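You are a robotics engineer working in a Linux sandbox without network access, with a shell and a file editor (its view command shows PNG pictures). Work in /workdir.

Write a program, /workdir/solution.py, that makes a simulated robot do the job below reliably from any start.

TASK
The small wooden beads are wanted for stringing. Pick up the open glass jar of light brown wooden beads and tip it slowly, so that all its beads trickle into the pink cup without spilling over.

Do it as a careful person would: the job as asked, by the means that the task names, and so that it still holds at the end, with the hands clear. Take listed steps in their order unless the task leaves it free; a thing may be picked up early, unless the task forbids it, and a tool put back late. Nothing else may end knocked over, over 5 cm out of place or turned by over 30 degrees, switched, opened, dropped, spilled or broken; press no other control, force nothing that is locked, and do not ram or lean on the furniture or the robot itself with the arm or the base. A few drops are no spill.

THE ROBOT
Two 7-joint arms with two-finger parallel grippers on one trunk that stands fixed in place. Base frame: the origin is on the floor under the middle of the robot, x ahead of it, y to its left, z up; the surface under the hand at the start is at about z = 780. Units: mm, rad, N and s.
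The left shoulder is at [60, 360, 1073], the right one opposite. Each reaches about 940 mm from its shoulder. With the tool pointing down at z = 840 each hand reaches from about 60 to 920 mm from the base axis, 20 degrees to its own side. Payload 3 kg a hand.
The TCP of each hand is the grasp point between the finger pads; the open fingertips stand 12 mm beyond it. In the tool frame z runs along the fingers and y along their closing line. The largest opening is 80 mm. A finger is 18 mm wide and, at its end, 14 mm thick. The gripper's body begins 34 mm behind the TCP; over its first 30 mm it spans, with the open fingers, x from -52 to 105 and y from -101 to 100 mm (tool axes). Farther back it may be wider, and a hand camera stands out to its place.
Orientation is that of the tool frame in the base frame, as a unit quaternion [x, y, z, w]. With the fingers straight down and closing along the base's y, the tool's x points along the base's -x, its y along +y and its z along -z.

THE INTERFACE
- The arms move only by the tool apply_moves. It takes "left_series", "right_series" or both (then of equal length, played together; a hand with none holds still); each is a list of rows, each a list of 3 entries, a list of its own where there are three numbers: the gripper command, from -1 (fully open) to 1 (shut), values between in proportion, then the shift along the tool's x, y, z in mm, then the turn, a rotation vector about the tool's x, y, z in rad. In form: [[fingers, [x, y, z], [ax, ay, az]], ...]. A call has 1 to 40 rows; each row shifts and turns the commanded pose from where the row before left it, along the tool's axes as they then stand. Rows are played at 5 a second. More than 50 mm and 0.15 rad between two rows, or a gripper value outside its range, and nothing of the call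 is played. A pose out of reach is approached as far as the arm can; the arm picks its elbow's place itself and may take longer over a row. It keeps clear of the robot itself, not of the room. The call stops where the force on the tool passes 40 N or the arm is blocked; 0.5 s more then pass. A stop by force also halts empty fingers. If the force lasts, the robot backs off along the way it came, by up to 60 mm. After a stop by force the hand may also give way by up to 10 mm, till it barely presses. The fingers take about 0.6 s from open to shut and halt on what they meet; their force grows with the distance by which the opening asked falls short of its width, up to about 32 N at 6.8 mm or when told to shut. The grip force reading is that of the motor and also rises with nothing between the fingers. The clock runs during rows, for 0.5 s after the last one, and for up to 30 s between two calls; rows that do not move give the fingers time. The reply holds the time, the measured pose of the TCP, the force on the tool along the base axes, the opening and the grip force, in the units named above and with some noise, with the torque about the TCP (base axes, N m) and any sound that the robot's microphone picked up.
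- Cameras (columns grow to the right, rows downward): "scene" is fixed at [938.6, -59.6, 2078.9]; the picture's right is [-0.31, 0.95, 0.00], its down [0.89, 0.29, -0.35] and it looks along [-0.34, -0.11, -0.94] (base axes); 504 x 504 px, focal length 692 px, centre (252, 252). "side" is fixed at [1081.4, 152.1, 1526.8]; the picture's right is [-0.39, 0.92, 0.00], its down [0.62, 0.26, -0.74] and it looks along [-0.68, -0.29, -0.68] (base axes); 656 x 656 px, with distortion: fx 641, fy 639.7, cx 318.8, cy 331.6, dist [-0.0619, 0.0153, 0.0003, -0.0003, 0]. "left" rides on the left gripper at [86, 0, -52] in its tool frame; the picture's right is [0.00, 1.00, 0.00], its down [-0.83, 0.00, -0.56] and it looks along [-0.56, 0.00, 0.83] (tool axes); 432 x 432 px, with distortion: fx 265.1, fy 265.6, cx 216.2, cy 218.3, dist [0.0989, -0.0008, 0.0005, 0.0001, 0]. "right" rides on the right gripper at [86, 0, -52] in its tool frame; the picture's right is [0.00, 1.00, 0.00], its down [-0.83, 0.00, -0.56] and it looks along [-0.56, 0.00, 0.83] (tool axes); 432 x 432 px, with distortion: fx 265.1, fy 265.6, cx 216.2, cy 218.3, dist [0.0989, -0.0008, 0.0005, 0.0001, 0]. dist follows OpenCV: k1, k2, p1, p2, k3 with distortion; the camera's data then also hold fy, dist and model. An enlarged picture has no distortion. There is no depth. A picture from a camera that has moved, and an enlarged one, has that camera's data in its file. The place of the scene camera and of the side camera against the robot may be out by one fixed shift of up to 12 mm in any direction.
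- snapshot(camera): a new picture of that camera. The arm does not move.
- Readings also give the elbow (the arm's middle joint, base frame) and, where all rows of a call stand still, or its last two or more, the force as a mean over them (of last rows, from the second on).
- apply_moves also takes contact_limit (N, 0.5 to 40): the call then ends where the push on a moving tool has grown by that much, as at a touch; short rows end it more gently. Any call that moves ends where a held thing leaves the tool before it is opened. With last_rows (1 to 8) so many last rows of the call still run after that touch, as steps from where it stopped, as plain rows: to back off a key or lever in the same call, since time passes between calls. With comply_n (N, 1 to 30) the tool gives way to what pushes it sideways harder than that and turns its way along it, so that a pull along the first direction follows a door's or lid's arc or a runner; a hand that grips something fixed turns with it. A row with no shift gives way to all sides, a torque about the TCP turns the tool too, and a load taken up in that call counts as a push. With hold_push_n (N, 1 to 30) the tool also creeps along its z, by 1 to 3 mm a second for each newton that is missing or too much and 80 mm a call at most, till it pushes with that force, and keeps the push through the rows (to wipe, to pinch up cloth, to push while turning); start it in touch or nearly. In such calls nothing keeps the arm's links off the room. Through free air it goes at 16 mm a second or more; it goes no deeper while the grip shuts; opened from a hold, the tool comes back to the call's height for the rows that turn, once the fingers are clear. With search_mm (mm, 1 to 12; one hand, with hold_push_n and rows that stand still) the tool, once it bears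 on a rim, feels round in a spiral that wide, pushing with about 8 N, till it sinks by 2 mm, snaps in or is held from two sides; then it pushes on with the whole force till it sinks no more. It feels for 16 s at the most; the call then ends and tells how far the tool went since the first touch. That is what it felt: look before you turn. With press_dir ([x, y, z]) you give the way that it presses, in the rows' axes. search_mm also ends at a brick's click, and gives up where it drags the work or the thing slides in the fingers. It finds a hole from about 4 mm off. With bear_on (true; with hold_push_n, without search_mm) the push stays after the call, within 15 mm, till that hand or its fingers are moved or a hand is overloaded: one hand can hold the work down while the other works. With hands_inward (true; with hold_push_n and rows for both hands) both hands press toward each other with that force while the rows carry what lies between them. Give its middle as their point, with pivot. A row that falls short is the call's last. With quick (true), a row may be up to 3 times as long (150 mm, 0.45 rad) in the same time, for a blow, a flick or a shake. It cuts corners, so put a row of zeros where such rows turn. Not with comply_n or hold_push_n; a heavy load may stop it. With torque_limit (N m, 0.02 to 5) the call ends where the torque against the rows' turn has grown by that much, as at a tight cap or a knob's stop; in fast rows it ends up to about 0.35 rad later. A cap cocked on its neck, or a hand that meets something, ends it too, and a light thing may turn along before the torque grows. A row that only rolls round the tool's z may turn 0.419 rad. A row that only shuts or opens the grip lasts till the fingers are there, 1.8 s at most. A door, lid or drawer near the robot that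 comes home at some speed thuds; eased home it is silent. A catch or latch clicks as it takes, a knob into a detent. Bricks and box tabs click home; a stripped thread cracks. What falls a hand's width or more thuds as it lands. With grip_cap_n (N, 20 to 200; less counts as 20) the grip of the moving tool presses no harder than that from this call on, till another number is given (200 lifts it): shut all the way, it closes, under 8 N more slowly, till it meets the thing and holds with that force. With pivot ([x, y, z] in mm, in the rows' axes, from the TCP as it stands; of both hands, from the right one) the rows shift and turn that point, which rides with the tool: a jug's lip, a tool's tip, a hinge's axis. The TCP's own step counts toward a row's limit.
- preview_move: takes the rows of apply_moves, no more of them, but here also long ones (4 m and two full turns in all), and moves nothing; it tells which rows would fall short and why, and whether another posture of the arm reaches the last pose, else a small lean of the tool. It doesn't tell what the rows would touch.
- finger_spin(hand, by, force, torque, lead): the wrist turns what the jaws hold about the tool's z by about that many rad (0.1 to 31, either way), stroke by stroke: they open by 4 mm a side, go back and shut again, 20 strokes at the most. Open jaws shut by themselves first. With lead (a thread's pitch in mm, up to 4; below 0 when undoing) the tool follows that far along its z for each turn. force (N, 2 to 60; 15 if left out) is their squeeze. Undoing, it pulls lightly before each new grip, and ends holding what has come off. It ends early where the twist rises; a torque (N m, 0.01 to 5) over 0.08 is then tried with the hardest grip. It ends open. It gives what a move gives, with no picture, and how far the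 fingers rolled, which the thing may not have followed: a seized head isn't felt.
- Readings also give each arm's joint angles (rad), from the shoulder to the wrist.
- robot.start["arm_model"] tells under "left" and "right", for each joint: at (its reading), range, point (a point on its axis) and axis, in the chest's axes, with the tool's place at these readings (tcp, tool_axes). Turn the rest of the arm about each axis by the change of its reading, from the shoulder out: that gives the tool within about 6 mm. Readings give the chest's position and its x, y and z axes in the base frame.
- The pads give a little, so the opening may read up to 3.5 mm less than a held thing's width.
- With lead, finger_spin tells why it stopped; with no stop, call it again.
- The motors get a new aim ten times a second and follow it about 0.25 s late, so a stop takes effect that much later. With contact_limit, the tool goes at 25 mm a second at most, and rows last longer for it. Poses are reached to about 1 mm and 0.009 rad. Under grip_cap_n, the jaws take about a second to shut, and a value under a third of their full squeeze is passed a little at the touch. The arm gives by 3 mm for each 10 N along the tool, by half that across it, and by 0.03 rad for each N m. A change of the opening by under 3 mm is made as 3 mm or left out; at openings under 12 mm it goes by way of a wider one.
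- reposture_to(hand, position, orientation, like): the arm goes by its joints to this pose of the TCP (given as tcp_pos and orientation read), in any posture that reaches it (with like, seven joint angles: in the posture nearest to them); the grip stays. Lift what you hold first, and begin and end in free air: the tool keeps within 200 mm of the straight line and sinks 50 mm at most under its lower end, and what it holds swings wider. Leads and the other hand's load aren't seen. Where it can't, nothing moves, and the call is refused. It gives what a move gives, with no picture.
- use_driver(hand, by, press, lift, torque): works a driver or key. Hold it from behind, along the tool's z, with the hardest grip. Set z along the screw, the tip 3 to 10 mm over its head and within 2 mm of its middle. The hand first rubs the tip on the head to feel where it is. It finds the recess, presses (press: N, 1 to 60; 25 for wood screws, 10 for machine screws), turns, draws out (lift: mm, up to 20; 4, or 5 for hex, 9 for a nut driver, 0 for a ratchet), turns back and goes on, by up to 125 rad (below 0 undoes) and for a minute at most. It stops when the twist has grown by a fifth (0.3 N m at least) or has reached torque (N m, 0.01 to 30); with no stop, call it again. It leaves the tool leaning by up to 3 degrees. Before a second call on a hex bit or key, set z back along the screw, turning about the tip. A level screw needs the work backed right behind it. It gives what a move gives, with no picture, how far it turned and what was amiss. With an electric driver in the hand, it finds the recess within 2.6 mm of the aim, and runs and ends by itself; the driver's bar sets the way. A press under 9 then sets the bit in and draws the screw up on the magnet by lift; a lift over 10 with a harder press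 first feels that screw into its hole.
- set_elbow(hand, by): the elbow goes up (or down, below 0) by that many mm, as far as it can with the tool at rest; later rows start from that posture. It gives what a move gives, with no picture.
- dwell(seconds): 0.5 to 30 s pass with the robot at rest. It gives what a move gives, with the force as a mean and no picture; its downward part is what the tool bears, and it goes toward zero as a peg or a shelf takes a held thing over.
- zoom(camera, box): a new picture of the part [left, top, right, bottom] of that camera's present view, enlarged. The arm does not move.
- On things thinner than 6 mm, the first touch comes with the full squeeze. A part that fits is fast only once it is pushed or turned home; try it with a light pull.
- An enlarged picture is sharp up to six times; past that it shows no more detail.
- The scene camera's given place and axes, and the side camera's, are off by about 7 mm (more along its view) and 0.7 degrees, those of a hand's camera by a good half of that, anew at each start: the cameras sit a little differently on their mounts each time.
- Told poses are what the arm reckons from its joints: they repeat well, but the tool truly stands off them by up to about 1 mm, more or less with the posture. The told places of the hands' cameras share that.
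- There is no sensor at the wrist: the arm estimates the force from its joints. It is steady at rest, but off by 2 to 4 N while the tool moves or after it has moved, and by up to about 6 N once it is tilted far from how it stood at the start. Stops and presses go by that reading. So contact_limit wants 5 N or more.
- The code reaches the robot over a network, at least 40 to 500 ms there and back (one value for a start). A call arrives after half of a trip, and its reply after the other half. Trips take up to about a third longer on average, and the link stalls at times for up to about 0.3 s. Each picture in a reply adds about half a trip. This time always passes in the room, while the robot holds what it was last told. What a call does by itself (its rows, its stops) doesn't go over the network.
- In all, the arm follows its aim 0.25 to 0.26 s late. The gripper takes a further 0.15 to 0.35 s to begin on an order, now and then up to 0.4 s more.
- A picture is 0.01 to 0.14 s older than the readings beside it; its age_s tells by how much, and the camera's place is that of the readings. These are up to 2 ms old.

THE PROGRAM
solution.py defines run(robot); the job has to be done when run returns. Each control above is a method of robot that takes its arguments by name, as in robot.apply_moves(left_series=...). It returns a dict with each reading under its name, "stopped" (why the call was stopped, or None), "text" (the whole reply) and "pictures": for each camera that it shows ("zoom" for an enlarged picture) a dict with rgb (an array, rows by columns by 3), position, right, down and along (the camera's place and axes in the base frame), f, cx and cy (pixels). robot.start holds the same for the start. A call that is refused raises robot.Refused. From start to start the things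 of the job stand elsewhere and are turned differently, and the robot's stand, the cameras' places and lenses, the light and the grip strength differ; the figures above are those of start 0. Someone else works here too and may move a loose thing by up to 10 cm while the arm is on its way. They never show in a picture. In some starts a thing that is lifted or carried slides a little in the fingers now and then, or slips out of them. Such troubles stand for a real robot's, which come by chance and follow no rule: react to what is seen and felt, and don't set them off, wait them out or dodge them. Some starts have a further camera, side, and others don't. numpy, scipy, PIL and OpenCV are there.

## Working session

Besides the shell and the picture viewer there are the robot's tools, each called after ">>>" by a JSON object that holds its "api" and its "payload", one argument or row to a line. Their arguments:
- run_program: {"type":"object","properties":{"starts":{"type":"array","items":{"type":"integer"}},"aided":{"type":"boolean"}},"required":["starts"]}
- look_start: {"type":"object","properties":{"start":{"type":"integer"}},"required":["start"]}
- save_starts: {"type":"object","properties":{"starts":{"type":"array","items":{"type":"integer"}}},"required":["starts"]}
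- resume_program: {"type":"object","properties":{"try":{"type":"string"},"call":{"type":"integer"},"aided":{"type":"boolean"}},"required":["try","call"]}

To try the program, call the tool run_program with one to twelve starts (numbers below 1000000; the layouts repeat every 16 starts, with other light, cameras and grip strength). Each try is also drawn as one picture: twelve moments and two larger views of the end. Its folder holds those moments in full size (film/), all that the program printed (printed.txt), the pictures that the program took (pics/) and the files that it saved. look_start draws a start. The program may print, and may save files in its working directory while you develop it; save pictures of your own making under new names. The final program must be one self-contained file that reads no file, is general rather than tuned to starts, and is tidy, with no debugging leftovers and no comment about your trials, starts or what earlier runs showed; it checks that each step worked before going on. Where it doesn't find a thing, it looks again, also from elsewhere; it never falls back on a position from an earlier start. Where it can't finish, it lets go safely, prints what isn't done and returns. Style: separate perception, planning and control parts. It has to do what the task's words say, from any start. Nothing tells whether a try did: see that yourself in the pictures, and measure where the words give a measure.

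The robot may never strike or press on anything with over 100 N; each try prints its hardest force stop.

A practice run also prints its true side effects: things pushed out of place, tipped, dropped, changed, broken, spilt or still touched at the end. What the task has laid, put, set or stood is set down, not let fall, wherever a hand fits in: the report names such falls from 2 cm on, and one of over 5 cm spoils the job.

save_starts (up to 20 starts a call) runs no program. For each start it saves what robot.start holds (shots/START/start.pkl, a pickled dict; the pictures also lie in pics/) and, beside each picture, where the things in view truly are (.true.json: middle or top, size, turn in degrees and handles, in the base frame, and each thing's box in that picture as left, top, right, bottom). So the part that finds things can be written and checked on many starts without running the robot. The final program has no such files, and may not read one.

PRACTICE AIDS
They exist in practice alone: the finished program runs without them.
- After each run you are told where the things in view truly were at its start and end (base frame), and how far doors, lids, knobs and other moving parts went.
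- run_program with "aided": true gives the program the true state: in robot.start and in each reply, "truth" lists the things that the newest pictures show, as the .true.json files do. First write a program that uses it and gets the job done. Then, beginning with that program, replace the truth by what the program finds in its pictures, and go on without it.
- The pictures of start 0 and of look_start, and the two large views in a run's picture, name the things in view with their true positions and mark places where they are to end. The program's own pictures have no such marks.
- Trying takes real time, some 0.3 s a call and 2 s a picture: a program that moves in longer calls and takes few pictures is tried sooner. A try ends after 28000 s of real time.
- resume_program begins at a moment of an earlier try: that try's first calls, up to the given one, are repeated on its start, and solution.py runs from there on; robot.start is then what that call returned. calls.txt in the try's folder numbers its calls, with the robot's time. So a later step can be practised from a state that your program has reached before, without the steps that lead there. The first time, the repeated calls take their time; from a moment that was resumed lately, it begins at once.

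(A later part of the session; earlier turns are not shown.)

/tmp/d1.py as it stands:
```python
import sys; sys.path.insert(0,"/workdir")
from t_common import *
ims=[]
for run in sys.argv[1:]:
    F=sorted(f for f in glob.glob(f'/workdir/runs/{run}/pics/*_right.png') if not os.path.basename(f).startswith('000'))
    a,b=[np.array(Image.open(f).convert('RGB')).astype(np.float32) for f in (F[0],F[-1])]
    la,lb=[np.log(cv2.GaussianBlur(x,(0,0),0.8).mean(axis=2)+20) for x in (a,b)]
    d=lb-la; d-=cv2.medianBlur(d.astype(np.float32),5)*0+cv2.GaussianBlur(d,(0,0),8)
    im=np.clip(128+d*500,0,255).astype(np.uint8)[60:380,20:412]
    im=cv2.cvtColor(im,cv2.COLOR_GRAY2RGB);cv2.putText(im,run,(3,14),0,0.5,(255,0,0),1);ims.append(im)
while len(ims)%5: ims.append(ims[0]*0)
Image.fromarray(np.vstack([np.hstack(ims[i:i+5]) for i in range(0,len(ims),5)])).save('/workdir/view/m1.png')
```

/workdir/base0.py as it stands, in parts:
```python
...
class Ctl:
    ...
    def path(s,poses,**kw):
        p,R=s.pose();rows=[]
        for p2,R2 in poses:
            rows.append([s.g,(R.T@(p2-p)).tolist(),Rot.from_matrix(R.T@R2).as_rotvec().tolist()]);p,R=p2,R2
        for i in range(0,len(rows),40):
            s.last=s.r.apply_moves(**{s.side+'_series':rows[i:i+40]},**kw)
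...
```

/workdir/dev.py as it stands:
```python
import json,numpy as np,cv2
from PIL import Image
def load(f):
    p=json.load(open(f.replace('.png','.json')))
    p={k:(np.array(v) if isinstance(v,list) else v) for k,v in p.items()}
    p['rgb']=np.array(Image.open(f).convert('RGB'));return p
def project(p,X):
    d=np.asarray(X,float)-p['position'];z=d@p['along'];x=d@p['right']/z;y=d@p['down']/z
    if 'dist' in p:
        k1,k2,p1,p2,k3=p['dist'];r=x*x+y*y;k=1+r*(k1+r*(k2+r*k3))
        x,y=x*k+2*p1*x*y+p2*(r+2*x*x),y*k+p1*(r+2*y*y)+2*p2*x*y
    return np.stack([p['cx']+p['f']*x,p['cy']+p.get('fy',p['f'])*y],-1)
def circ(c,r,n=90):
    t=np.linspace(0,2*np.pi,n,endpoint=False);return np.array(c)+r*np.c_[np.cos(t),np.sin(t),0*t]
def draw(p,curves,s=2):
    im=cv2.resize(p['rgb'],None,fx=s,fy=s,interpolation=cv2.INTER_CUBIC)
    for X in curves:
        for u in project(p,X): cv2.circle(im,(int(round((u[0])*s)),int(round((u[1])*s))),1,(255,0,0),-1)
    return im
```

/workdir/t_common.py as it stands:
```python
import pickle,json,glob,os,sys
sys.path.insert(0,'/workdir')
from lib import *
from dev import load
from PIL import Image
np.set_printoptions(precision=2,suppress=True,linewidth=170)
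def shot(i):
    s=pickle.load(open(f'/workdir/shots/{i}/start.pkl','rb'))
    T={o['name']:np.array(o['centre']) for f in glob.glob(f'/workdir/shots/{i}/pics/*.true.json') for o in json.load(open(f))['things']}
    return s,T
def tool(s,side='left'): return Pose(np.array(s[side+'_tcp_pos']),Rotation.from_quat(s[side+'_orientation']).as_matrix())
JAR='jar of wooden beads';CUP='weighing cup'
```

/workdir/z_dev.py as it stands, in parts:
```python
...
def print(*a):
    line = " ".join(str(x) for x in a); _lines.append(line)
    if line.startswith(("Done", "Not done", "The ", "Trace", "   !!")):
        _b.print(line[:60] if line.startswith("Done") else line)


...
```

```bash
cd /workdir && cat /tmp/a1.py && python3 /tmp/a1.py 024 && ls runs/024_start3005/ runs/024_start3005/film | head -40
```

```text
import sys; sys.path.insert(0,"/workdir")
from t_common import *
# per run: the last look into the held jar, and the lookout's last picture against its first
rows=[]
for d in sorted(glob.glob(f'/workdir/runs/{sys.argv[1]}_*')):
    L=[load(f) for f in sorted(glob.glob(d+'/pics/*_left.png'))]
    held=[p for p in L if p['position'][2]<1000 and p['along'][2]<-0.6][-1]
    R=[load(f) for f in sorted(glob.glob(d+'/pics/*_right.png'))]
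    a=cv2.resize(held['rgb'][212:432,106:326],(130,130),interpolation=cv2.INTER_AREA)
    v=View(R[-1]); c=find_cup(v)
    px=v.project(on_table(c[0],40.)).astype(int) if c else np.array([216,216])
    big=cv2.copyMakeBorder(R[-1]['rgb'],100,100,100,100,cv2.BORDER_CONSTANT)
    b=cv2.resize(big[px[1]+100-90:px[1]+100+90,px[0]+100-90:px[0]+100+90],(260,260),interpolation=cv2.INTER_CUBIC)
    col=np.zeros((260,130,3),np.uint8); col[:130]=a
    cv2.putText(col,os.path.basename(d).split('start')[1],(5,170),0,0.8,(255,255,0),2)
    rows.append(np.hstack([col,b]))
while len(rows)%4: rows.append(rows[0]*0)
cv2.imwrite('/workdir/view/m1.png',np.vstack([np.hstack(rows[i:i+4]) for i in range(0,len(rows),4)])[...,::-1])
runs/024_start3005/:
calls.txt
film
film.png
pics
printed.txt
solution.py

runs/024_start3005/film:
00_0s.png
01_12s.png
02_29s.png
03_55s.png
04_72s.png
05_90s.png
06_109s.png
07_130s.png
08_156s.png
09_201s.png
10_238s.png
11_276s.png
```

View /workdir/view/m1.png

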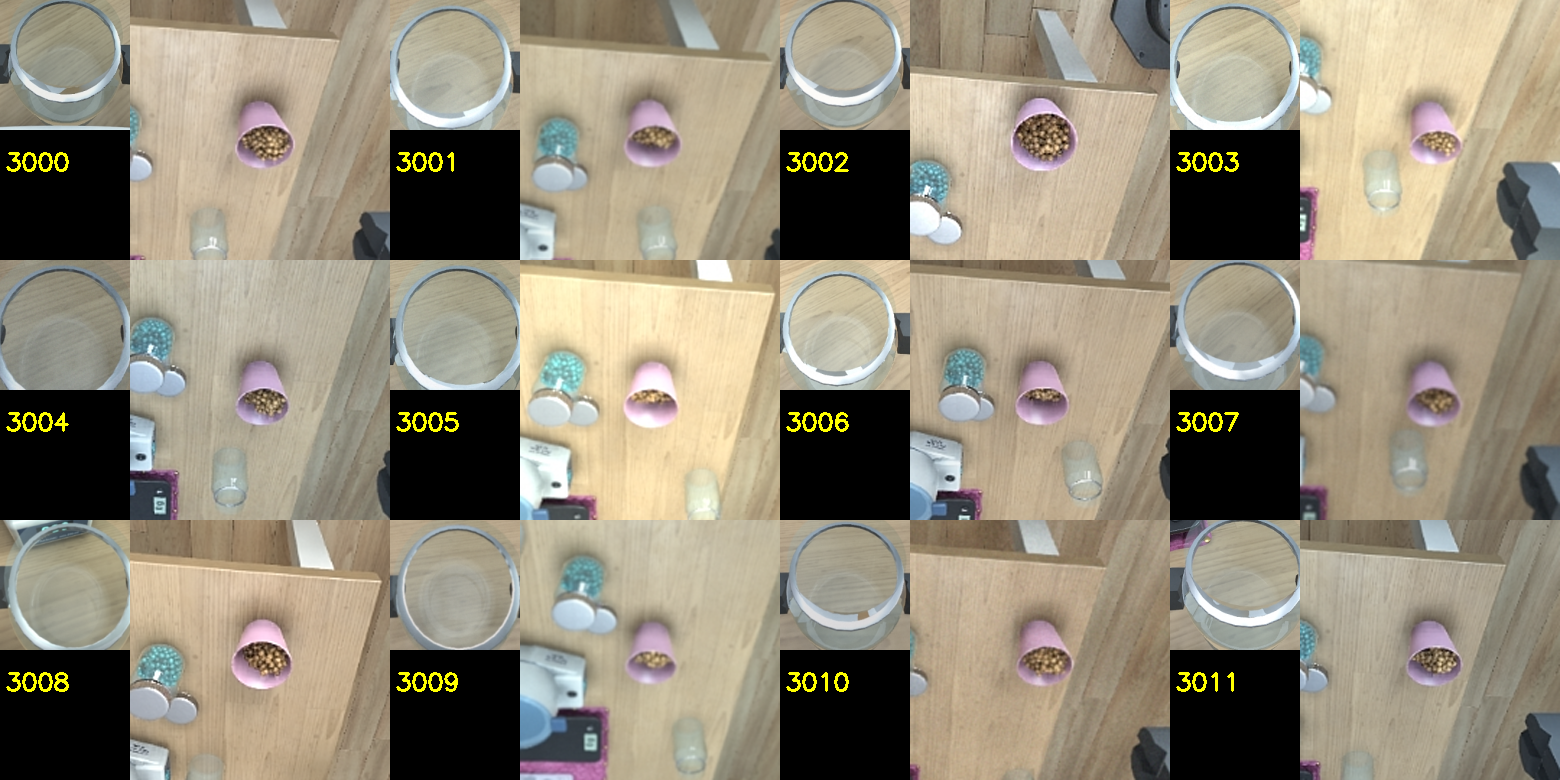

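```bash
cd /workdir && cat > /tmp/a2.py <<'E'
import sys; sys.path.insert(0,"/workdir")
from t_common import *
rows=[]
for s in sys.argv[1:]:
    d='/workdir/runs/'+s
    fs=sorted(glob.glob(d+'/pics/*_left.png'))
    L=[load(f) for f in fs]
    k=[i for i,p in enumerate(L) if p['position'][2]<1000 and p['along'][2]<-0.6][-1]
    ims=[cv2.resize(L[i]['rgb'],(500,500),interpolation=cv2.INTER_CUBIC) for i in (k-1,k,len(L)-1)]
    print([os.path.basename(fs[i]) for i in (k-1,k,len(L)-1)])
    rows.append(np.hstack(ims))
cv2.imwrite('/workdir/view/m2.png',np.vstack(rows)[...,::-1])
E
python3 /tmp/a2.py 024_start3000 024_start3010; python3 /tmp/d1.py 024_start3000 024_start3002 024_start3005 024_start3006 024_start3009 024_start3010
```

```text
['112_left.png', '115_left.png', '121_left.png']
['120_left.png', '124_left.png', '130_left.png']
```

View /workdir/view/m2.png

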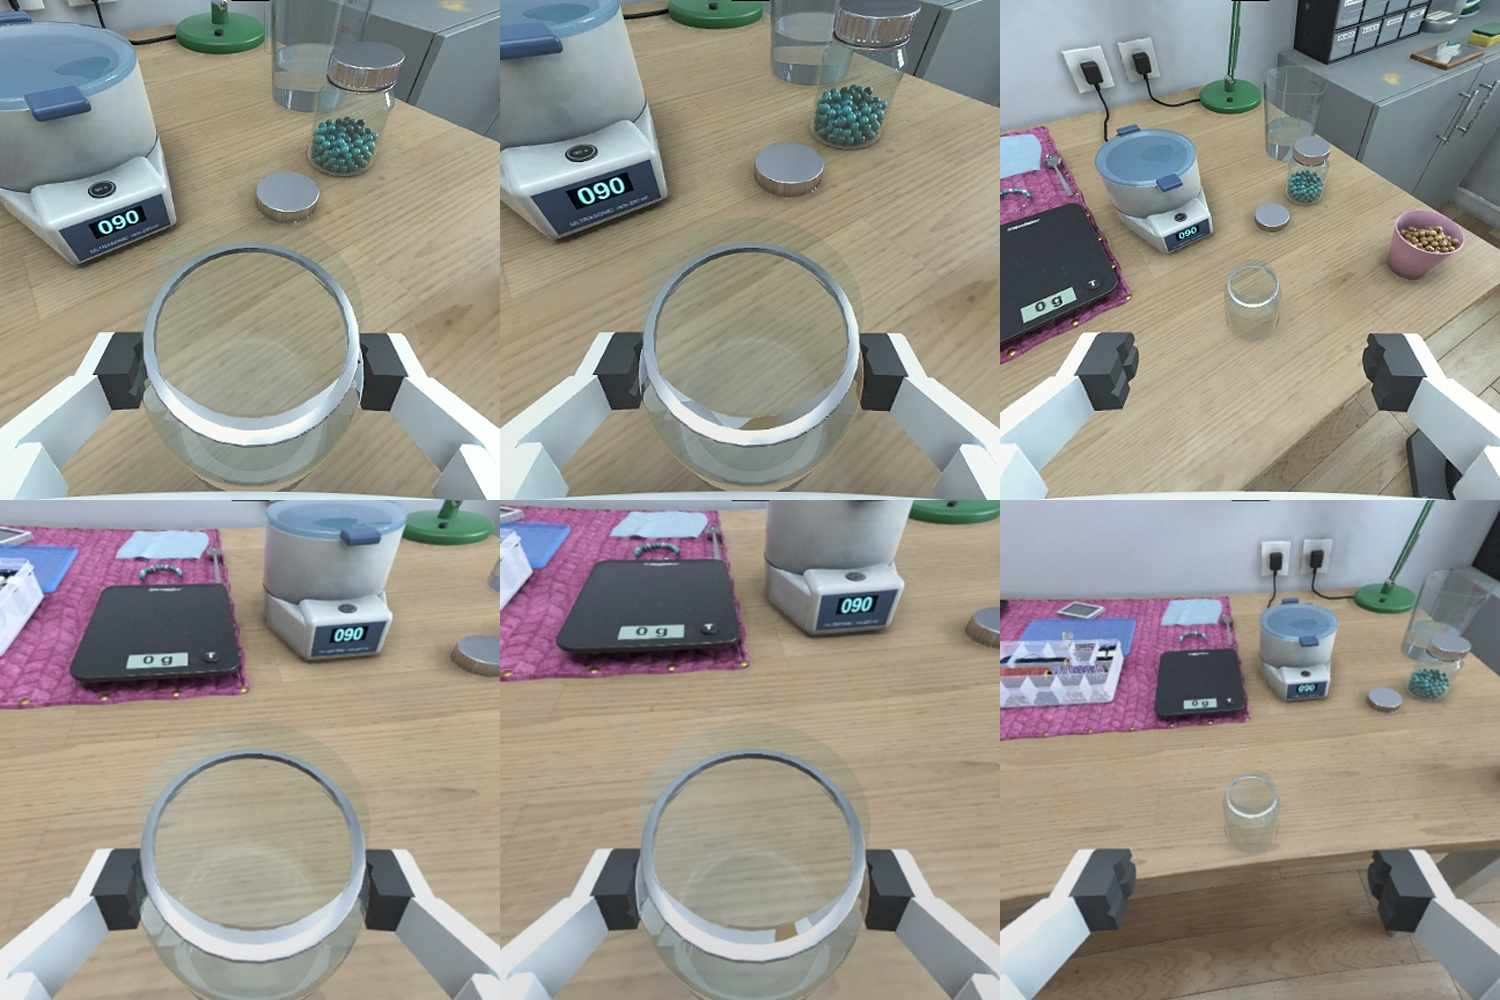

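View /workdir/view/m1.png

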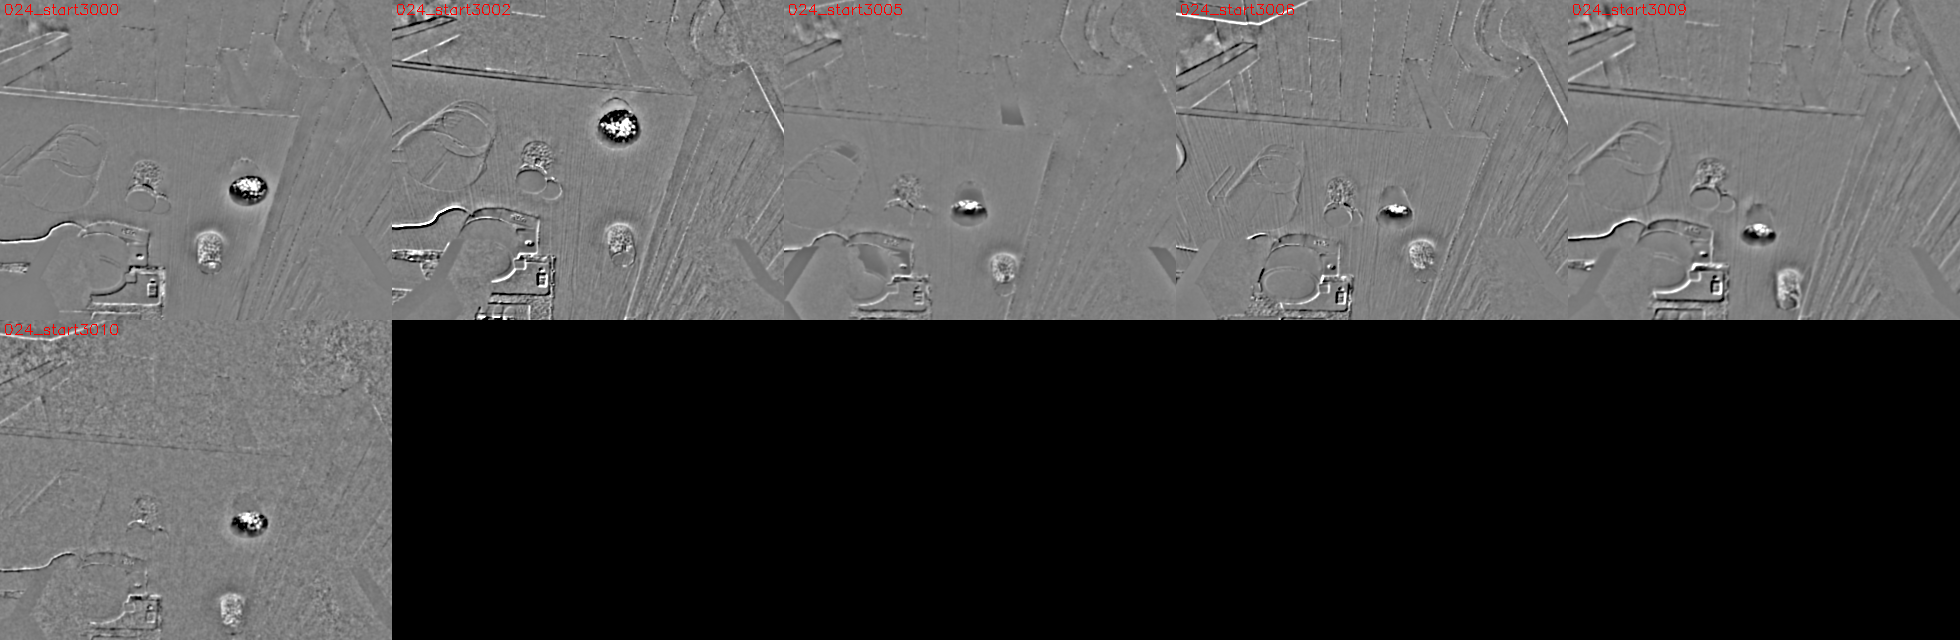

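>>> {"api": "run_program", "payload": {
  "starts": [4012,4013,4014,4015,4016,4017,4018,4019,4020,4021,4022,4023]
}}

```text
start 4012: the program ran to its end; ended at 177 s after 94 calls; force stops 0; side effects: none; picture: runs/025_start4012/film.png
truly, at the start (base frame, mm): jar of wooden beads middle [767.0, 42.0, 829.0], turned 68.0 degrees; weighing cup middle [580.0, -103.0, 818.0], turned 26.0 degrees; lid middle [658.0, -283.0, 874.0], turned -135.0 degrees; jar of turquoise glass beads middle [658.0, -283.0, 829.0], turned -135.0 degrees; lid middle [707.0, -198.0, 787.0], turned -135.0 degrees; water jug middle [718.0, -435.0, 852.0], turned -45.0 degrees; start key of the ultrasonic cleaner middle [844.0, -122.0, 831.0], slid to -0.0 (shut 0.0, open 2.0)
truly, at the end (base frame, mm): jar of wooden beads middle [767.0, 42.0, 829.0], turned 70.0 degrees; weighing cup middle [580.0, -103.0, 818.0], turned 26.0 degrees; bead scale tare button middle [929.0, 4.0, 803.0], slid to -0.0 (shut 0.0, open 2.0); start key of the ultrasonic cleaner middle [844.0, -122.0, 831.0], slid to -0.0 (shut 0.0, open 2.0)
truly, parts that move: start key of the ultrasonic cleaner slides from 0 (shut) to 2 (open) mm: -0 at the start, -0 to -0 on the way, -0 at the end; bead scale tare button slides from 0 (shut) to 2 (open) mm: -0 at the start, -0 to -0 on the way, -0 at the end; lid of the ultrasonic cleaner turns from 0 (shut) to 102 (open) degrees: -0 at the start, -0 to -0 on the way, -0 at the end
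Done: the beads are in the pink cup and the empty jar stands on the table.

start 4013: the program ran to its end; ended at 177 s after 100 calls; force stops 0; side effects: none; picture: runs/025_start4013/film.png
truly, at the start (base frame, mm): jar of wooden beads middle [739.0, 101.0, 829.0], turned -36.0 degrees; weighing cup middle [631.0, -174.0, 818.0], turned -1.0 degrees; lid middle [728.0, -283.0, 874.0], turned -135.0 degrees; jar of turquoise glass beads middle [728.0, -283.0, 829.0], turned -135.0 degrees
truly, at the end (base frame, mm): jar of wooden beads middle [739.0, 101.0, 829.0], turned -36.0 degrees; weighing cup middle [631.0, -174.0, 818.0], turned -1.0 degrees
truly, parts that move: bead scale tare button slides from 0 (shut) to 2 (open) mm: -0 at the start, -0 to -0 on the way, -0 at the end; start key of the ultrasonic cleaner slides from 0 (shut) to 2 (open) mm: -0 at the start, -0 to -0 on the way, -0 at the end; lid of the ultrasonic cleaner turns from 0 (shut) to 102 (open) degrees: -0 at the start, -0 to -0 on the way, -0 at the end
Done: the beads are in the pink cup and the empty jar stands on the table.

start 4014: the program ran to its end; ended at 162 s after 97 calls; force stops 0; side effects: none; picture: runs/025_start4014/film.png
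truly, at the start (base frame, mm): jar of wooden beads middle [642.0, 105.0, 829.0], turned 57.0 degrees; weighing cup middle [577.0, -112.0, 818.0], turned 87.0 degrees; lid middle [658.0, -212.0, 874.0], turned -135.0 degrees; water jug middle [718.0, -364.0, 852.0], turned -45.0 degrees; jar of turquoise glass beads middle [658.0, -212.0, 829.0], turned -135.0 degrees; lid middle [707.0, -127.0, 787.0], turned -135.0 degrees
truly, at the end (base frame, mm): jar of wooden beads middle [643.0, 105.0, 829.0], turned 57.0 degrees; weighing cup middle [577.0, -112.0, 818.0], turned 87.0 degrees
truly, parts that move: start key of the ultrasonic cleaner slides from 0 (shut) to 2 (open) mm: -0 at the start, -0 to -0 on the way, -0 at the end; bead scale tare button slides from 0 (shut) to 2 (open) mm: -0 at the start, -0 to -0 on the way, -0 at the end; lid of the ultrasonic cleaner turns from 0 (shut) to 102 (open) degrees: -0 at the start, -0 to -0 on the way, -0 at the end
Done: the beads are in the pink cup and the empty jar stands on the table.

start 4015: the program ran to its end; ended at 161 s after 100 calls; force stops 0; side effects: none; picture: runs/025_start4015/film.png
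truly, at the start (base frame, mm): jar of wooden beads middle [663.0, -1.0, 829.0], turned -26.0 degrees; weighing cup middle [532.0, -109.0, 818.0], turned 56.0 degrees; lid middle [658.0, -283.0, 874.0], turned -135.0 degrees; jar of turquoise glass beads middle [658.0, -283.0, 829.0], turned -135.0 degrees; water jug middle [718.0, -435.0, 852.0], turned -45.0 degrees; lid middle [707.0, -198.0, 787.0], turned -135.0 degrees
truly, at the end (base frame, mm): jar of wooden beads middle [663.0, -1.0, 829.0], turned -27.0 degrees; weighing cup middle [532.0, -109.0, 818.0], turned 56.0 degrees; start key of the ultrasonic cleaner middle [844.0, -122.0, 831.0], slid to -0.0 (shut 0.0, open 2.0); bead scale tare button middle [929.0, 4.0, 803.0], slid to -0.0 (shut 0.0, open 2.0)
truly, parts that move: bead scale tare button slides from 0 (shut) to 2 (open) mm: -0 at the start, -0 to -0 on the way, -0 at the end; start key of the ultrasonic cleaner slides from 0 (shut) to 2 (open) mm: -0 at the start, -0 to -0 on the way, -0 at the end; lid of the ultrasonic cleaner turns from 0 (shut) to 102 (open) degrees: -0 at the start, -0 to -0 on the way, -0 at the end
Done: the beads are in the pink cup and the empty jar stands on the table.

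start 4016: the program ran to its end; ended at 215 s after 131 calls; force stops 0; side effects: none; picture: runs/025_start4016/film.png
truly, at the start (base frame, mm): jar of wooden beads middle [818.0, -88.0, 829.0], turned -148.0 degrees; weighing cup middle [541.0, -251.0, 818.0], turned -90.0 degrees; lid middle [693.0, -318.0, 874.0], turned -135.0 degrees; jar of turquoise glass beads middle [693.0, -318.0, 829.0], turned -135.0 degrees; water jug middle [753.0, -470.0, 852.0], turned -45.0 degrees; lid middle [742.0, -233.0, 787.0], turned -135.0 degrees
truly, at the end (base frame, mm): jar of wooden beads middle [819.0, -88.0, 829.0], turned -150.0 degrees; weighing cup middle [541.0, -251.0, 818.0], turned -90.0 degrees; start key of the ultrasonic cleaner middle [879.0, -158.0, 831.0], slid to -0.0 (shut 0.0, open 2.0); bead scale tare button middle [964.0, -31.0, 803.0], slid to -0.0 (shut 0.0, open 2.0); lid of the ultrasonic cleaner middle [947.0, -225.0, 890.0], turned to -0.0 degrees (shut 0.0, open 102.0); lid middle [742.0, -233.0, 787.0], turned -135.0 degrees; ultrasonic cleaner middle [938.0, -216.0, 833.0], turned -135.0 degrees; lid middle [693.0, -318.0, 874.0], turned -135.0 degrees; bead scale middle [1064.0, -53.0, 793.0], turned -135.0 degrees
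truly, parts that move: start key of the ultrasonic cleaner slides from 0 (shut) to 2 (open) mm: -0 at the start, -0 to -0 on the way, -0 at the end; bead scale tare button slides from 0 (shut) to 2 (open) mm: -0 at the start, -0 to -0 on the way, -0 at the end; lid of the ultrasonic cleaner turns from 0 (shut) to 102 (open) degrees: -0 at the start, -0 to -0 on the way, -0 at the end
The jar slipped out of the fingers; looking for it.
Done: the beads are in the pink cup and the empty jar stands on the table.

start 4017: the program ran to its end; ended at 240 s after 148 calls; force stops 0; side effects: none; picture: runs/025_start4017/film.png
truly, at the start (base frame, mm): jar of wooden beads middle [782.0, 178.0, 829.0], turned 86.0 degrees; weighing cup middle [666.0, -105.0, 818.0], turned -46.0 degrees; lid middle [658.0, -283.0, 874.0], turned -135.0 degrees; jar of turquoise glass beads middle [658.0, -283.0, 829.0], turned -135.0 degrees; lid middle [707.0, -198.0, 787.0], turned -135.0 degrees; water jug middle [718.0, -435.0, 852.0], turned -45.0 degrees; lid of the ultrasonic cleaner middle [911.0, -190.0, 890.0], turned to -0.0 degrees (shut 0.0, open 102.0); start key of the ultrasonic cleaner middle [844.0, -122.0, 831.0], slid to -0.0 (shut 0.0, open 2.0)
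truly, at the end (base frame, mm): jar of wooden beads middle [783.0, 178.0, 829.0], turned 66.0 degrees; weighing cup middle [666.0, -105.0, 818.0], turned -46.0 degrees
truly, parts that move: lid of the ultrasonic cleaner turns from 0 (shut) to 102 (open) degrees: -0 at the start, -0 to -0 on the way, -0 at the end; start key of the ultrasonic cleaner slides from 0 (shut) to 2 (open) mm: -0 at the start, -0 to -0 on the way, -0 at the end; bead scale tare button slides from 0 (shut) to 2 (open) mm: -0 at the start, -0 to -0 on the way, -0 at the end
The jar slipped out of the fingers; looking for it.
The jar slipped out of the fingers; looking for it.
Done: the beads are in the pink cup and the empty jar stands on the table.

start 4018: the program ran to its end; ended at 195 s after 106 calls; force stops 0; side effects: none; picture: runs/025_start4018/film.png
truly, at the start (base frame, mm): jar of wooden beads middle [776.0, 214.0, 829.0], turned -46.0 degrees; weighing cup middle [506.0, -101.0, 818.0], turned 49.0 degrees; lid middle [693.0, -247.0, 874.0], turned -135.0 degrees; jar of turquoise glass beads middle [693.0, -247.0, 829.0], turned -135.0 degrees
truly, at the end (base frame, mm): jar of wooden beads middle [775.0, 215.0, 829.0], turned -46.0 degrees; weighing cup middle [506.0, -101.0, 818.0], turned 49.0 degrees
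truly, parts that move: bead scale tare button slides from 0 (shut) to 2 (open) mm: -0 at the start, -0 to -0 on the way, -0 at the end; start key of the ultrasonic cleaner slides from 0 (shut) to 2 (open) mm: -0 at the start, -0 to -0 on the way, -0 at the end; lid of the ultrasonic cleaner turns from 0 (shut) to 102 (open) degrees: -0 at the start, -0 to -0 on the way, -0 at the end
Done: the beads are in the pink cup and the empty jar stands on the table.

start 4019: the program ran to its end; ended at 189 s after 106 calls; force stops 0; side effects: none; picture: runs/025_start4019/film.png
truly, at the start (base frame, mm): jar of wooden beads middle [846.0, 88.0, 829.0], turned 37.0 degrees; weighing cup middle [522.0, -105.0, 818.0], turned -60.0 degrees; lid middle [693.0, -247.0, 874.0], turned -135.0 degrees; jar of turquoise glass beads middle [693.0, -247.0, 829.0], turned -135.0 degrees; water jug middle [753.0, -400.0, 852.0], turned -45.0 degrees; lid middle [742.0, -163.0, 787.0], turned -135.0 degrees
truly, at the end (base frame, mm): jar of wooden beads middle [847.0, 88.0, 829.0], turned 45.0 degrees; weighing cup middle [522.0, -105.0, 818.0], turned -60.0 degrees; bead scale tare button middle [964.0, 40.0, 803.0], slid to -0.0 (shut 0.0, open 2.0); start key of the ultrasonic cleaner middle [879.0, -87.0, 831.0], slid to -0.0 (shut 0.0, open 2.0)
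truly, parts that move: bead scale tare button slides from 0 (shut) to 2 (open) mm: -0 at the start, -0 to -0 on the way, -0 at the end; start key of the ultrasonic cleaner slides from 0 (shut) to 2 (open) mm: -0 at the start, -0 to -0 on the way, -0 at the end; lid of the ultrasonic cleaner turns from 0 (shut) to 102 (open) degrees: -0 at the start, -0 to -0 on the way, -0 at the end
Done: the beads are in the pink cup and the empty jar stands on the table.

start 4020: the program ran to its end; ended at 207 s after 127 calls; force stops 0; side effects: none; picture: runs/025_start4020/film.png
truly, at the start (base frame, mm): jar of wooden beads middle [658.0, 174.0, 829.0], turned 162.0 degrees; weighing cup middle [453.0, -106.0, 818.0], turned 1.0 degrees; lid middle [587.0, -283.0, 874.0], turned -135.0 degrees; jar of turquoise glass beads middle [587.0, -283.0, 829.0], turned -135.0 degrees; lid middle [636.0, -198.0, 787.0], turned -135.0 degrees; lid of the ultrasonic cleaner middle [841.0, -190.0, 890.0], turned to -0.0 degrees (shut 0.0, open 102.0); water jug middle [647.0, -435.0, 852.0], turned -45.0 degrees; start key of the ultrasonic cleaner middle [773.0, -122.0, 831.0], slid to -0.0 (shut 0.0, open 2.0)
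truly, at the end (base frame, mm): jar of wooden beads middle [664.0, 164.0, 829.0], turned 167.0 degrees; weighing cup middle [453.0, -106.0, 818.0], turned 1.0 degrees; lid middle [587.0, -283.0, 874.0], turned -135.0 degrees
truly, parts that move: lid of the ultrasonic cleaner turns from 0 (shut) to 102 (open) degrees: -0 at the start, -0 to -0 on the way, -0 at the end; start key of the ultrasonic cleaner slides from 0 (shut) to 2 (open) mm: -0 at the start, -0 to -0 on the way, -0 at the end; bead scale tare button slides from 0 (shut) to 2 (open) mm: -0 at the start, -0 to -0 on the way, -0 at the end
The jar slipped out of the fingers; looking for it.
Done: the beads are in the pink cup and the empty jar stands on the table.

start 4021: the program ran to its end; ended at 155 s after 93 calls; force stops 0; side effects: none; picture: runs/025_start4021/film.png
truly, at the start (base frame, mm): jar of wooden beads middle [608.0, 91.0, 829.0], turned 151.0 degrees; weighing cup middle [623.0, -67.0, 818.0], turned -48.0 degrees; lid middle [622.0, -247.0, 874.0], turned -135.0 degrees; jar of turquoise glass beads middle [622.0, -247.0, 829.0], turned -135.0 degrees; water jug middle [682.0, -399.0, 852.0], turned -45.0 degrees; lid middle [672.0, -163.0, 787.0], turned -135.0 degrees
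truly, at the end (base frame, mm): jar of wooden beads middle [608.0, 92.0, 829.0], turned 136.0 degrees; weighing cup middle [623.0, -67.0, 818.0], turned -48.0 degrees; bead scale tare button middle [894.0, 40.0, 803.0], slid to -0.0 (shut 0.0, open 2.0); start key of the ultrasonic cleaner middle [808.0, -87.0, 831.0], slid to -0.0 (shut 0.0, open 2.0); bead scale middle [993.0, 18.0, 793.0], turned -135.0 degrees; lid of the ultrasonic cleaner middle [876.0, -155.0, 890.0], turned to -0.0 degrees (shut 0.0, open 102.0); ultrasonic cleaner middle [867.0, -145.0, 833.0], turned -135.0 degrees; lid middle [672.0, -163.0, 787.0], turned -135.0 degrees
truly, parts that move: bead scale tare button slides from 0 (shut) to 2 (open) mm: -0 at the start, -0 to -0 on the way, -0 at the end; start key of the ultrasonic cleaner slides from 0 (shut) to 2 (open) mm: -0 at the start, -0 to -0 on the way, -0 at the end; lid of the ultrasonic cleaner turns from 0 (shut) to 102 (open) degrees: -0 at the start, -0 to -0 on the way, -0 at the end
Not done: the left hand could not draw back.
The hand could not be cleared: the left hand could not draw back.

start 4022: the program ran to its end; ended at 182 s after 94 calls; force stops 0; side effects: none; picture: runs/025_start4022/film.png
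truly, at the start (base frame, mm): jar of wooden beads middle [715.0, -94.0, 829.0], turned -175.0 degrees; weighing cup middle [557.0, -166.0, 818.0], turned -77.0 degrees; lid middle [622.0, -318.0, 874.0], turned -135.0 degrees; jar of turquoise glass beads middle [622.0, -318.0, 829.0], turned -135.0 degrees; water jug middle [682.0, -470.0, 852.0], turned -45.0 degrees
truly, at the end (base frame, mm): jar of wooden beads middle [716.0, -95.0, 829.0], turned -175.0 degrees; weighing cup middle [557.0, -166.0, 818.0], turned -77.0 degrees; start key of the ultrasonic cleaner middle [808.0, -158.0, 831.0], slid to -0.0 (shut 0.0, open 2.0); bead scale tare button middle [894.0, -31.0, 803.0], slid to -0.0 (shut 0.0, open 2.0); lid middle [672.0, -233.0, 787.0], turned -135.0 degrees; lid of the ultrasonic cleaner middle [876.0, -225.0, 890.0], turned to -0.0 degrees (shut 0.0, open 102.0); ultrasonic cleaner middle [867.0, -216.0, 833.0], turned -135.0 degrees; lid middle [622.0, -318.0, 874.0], turned -135.0 degrees
truly, parts that move: bead scale tare button slides from 0 (shut) to 2 (open) mm: -0 at the start, -0 to -0 on the way, -0 at the end; start key of the ultrasonic cleaner slides from 0 (shut) to 2 (open) mm: -0 at the start, -0 to -0 on the way, -0 at the end; lid of the ultrasonic cleaner turns from 0 (shut) to 102 (open) degrees: -0 at the start, -0 to -0 on the way, -0 at the end
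Done: the beads are in the pink cup and the empty jar stands on the table.

start 4023: the program ran to its end; ended at 190 s after 112 calls; force stops 0; side effects: none; picture: runs/025_start4023/film.png
truly, at the start (base frame, mm): jar of wooden beads middle [817.0, 204.0, 829.0], turned 174.0 degrees; weighing cup middle [454.0, -95.0, 818.0], turned 133.0 degrees; lid middle [693.0, -247.0, 874.0], turned -135.0 degrees; jar of turquoise glass beads middle [693.0, -247.0, 829.0], turned -135.0 degrees; water jug middle [753.0, -399.0, 852.0], turned -45.0 degrees; lid middle [742.0, -162.0, 787.0], turned -135.0 degrees
truly, at the end (base frame, mm): jar of wooden beads middle [818.0, 204.0, 829.0], turned 174.0 degrees; weighing cup middle [454.0, -95.0, 818.0], turned 133.0 degrees
truly, parts that move: bead scale tare button slides from 0 (shut) to 2 (open) mm: -0 at the start, -0 to -0 on the way, -0 at the end; start key of the ultrasonic cleaner slides from 0 (shut) to 2 (open) mm: -0 at the start, -0 to -0 on the way, -0 at the end; lid of the ultrasonic cleaner turns from 0 (shut) to 102 (open) degrees: -0 at the start, -0 to -0 on the way, -0 at the end
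Done: the beads are in the pink cup and the empty jar stands on the table.
```

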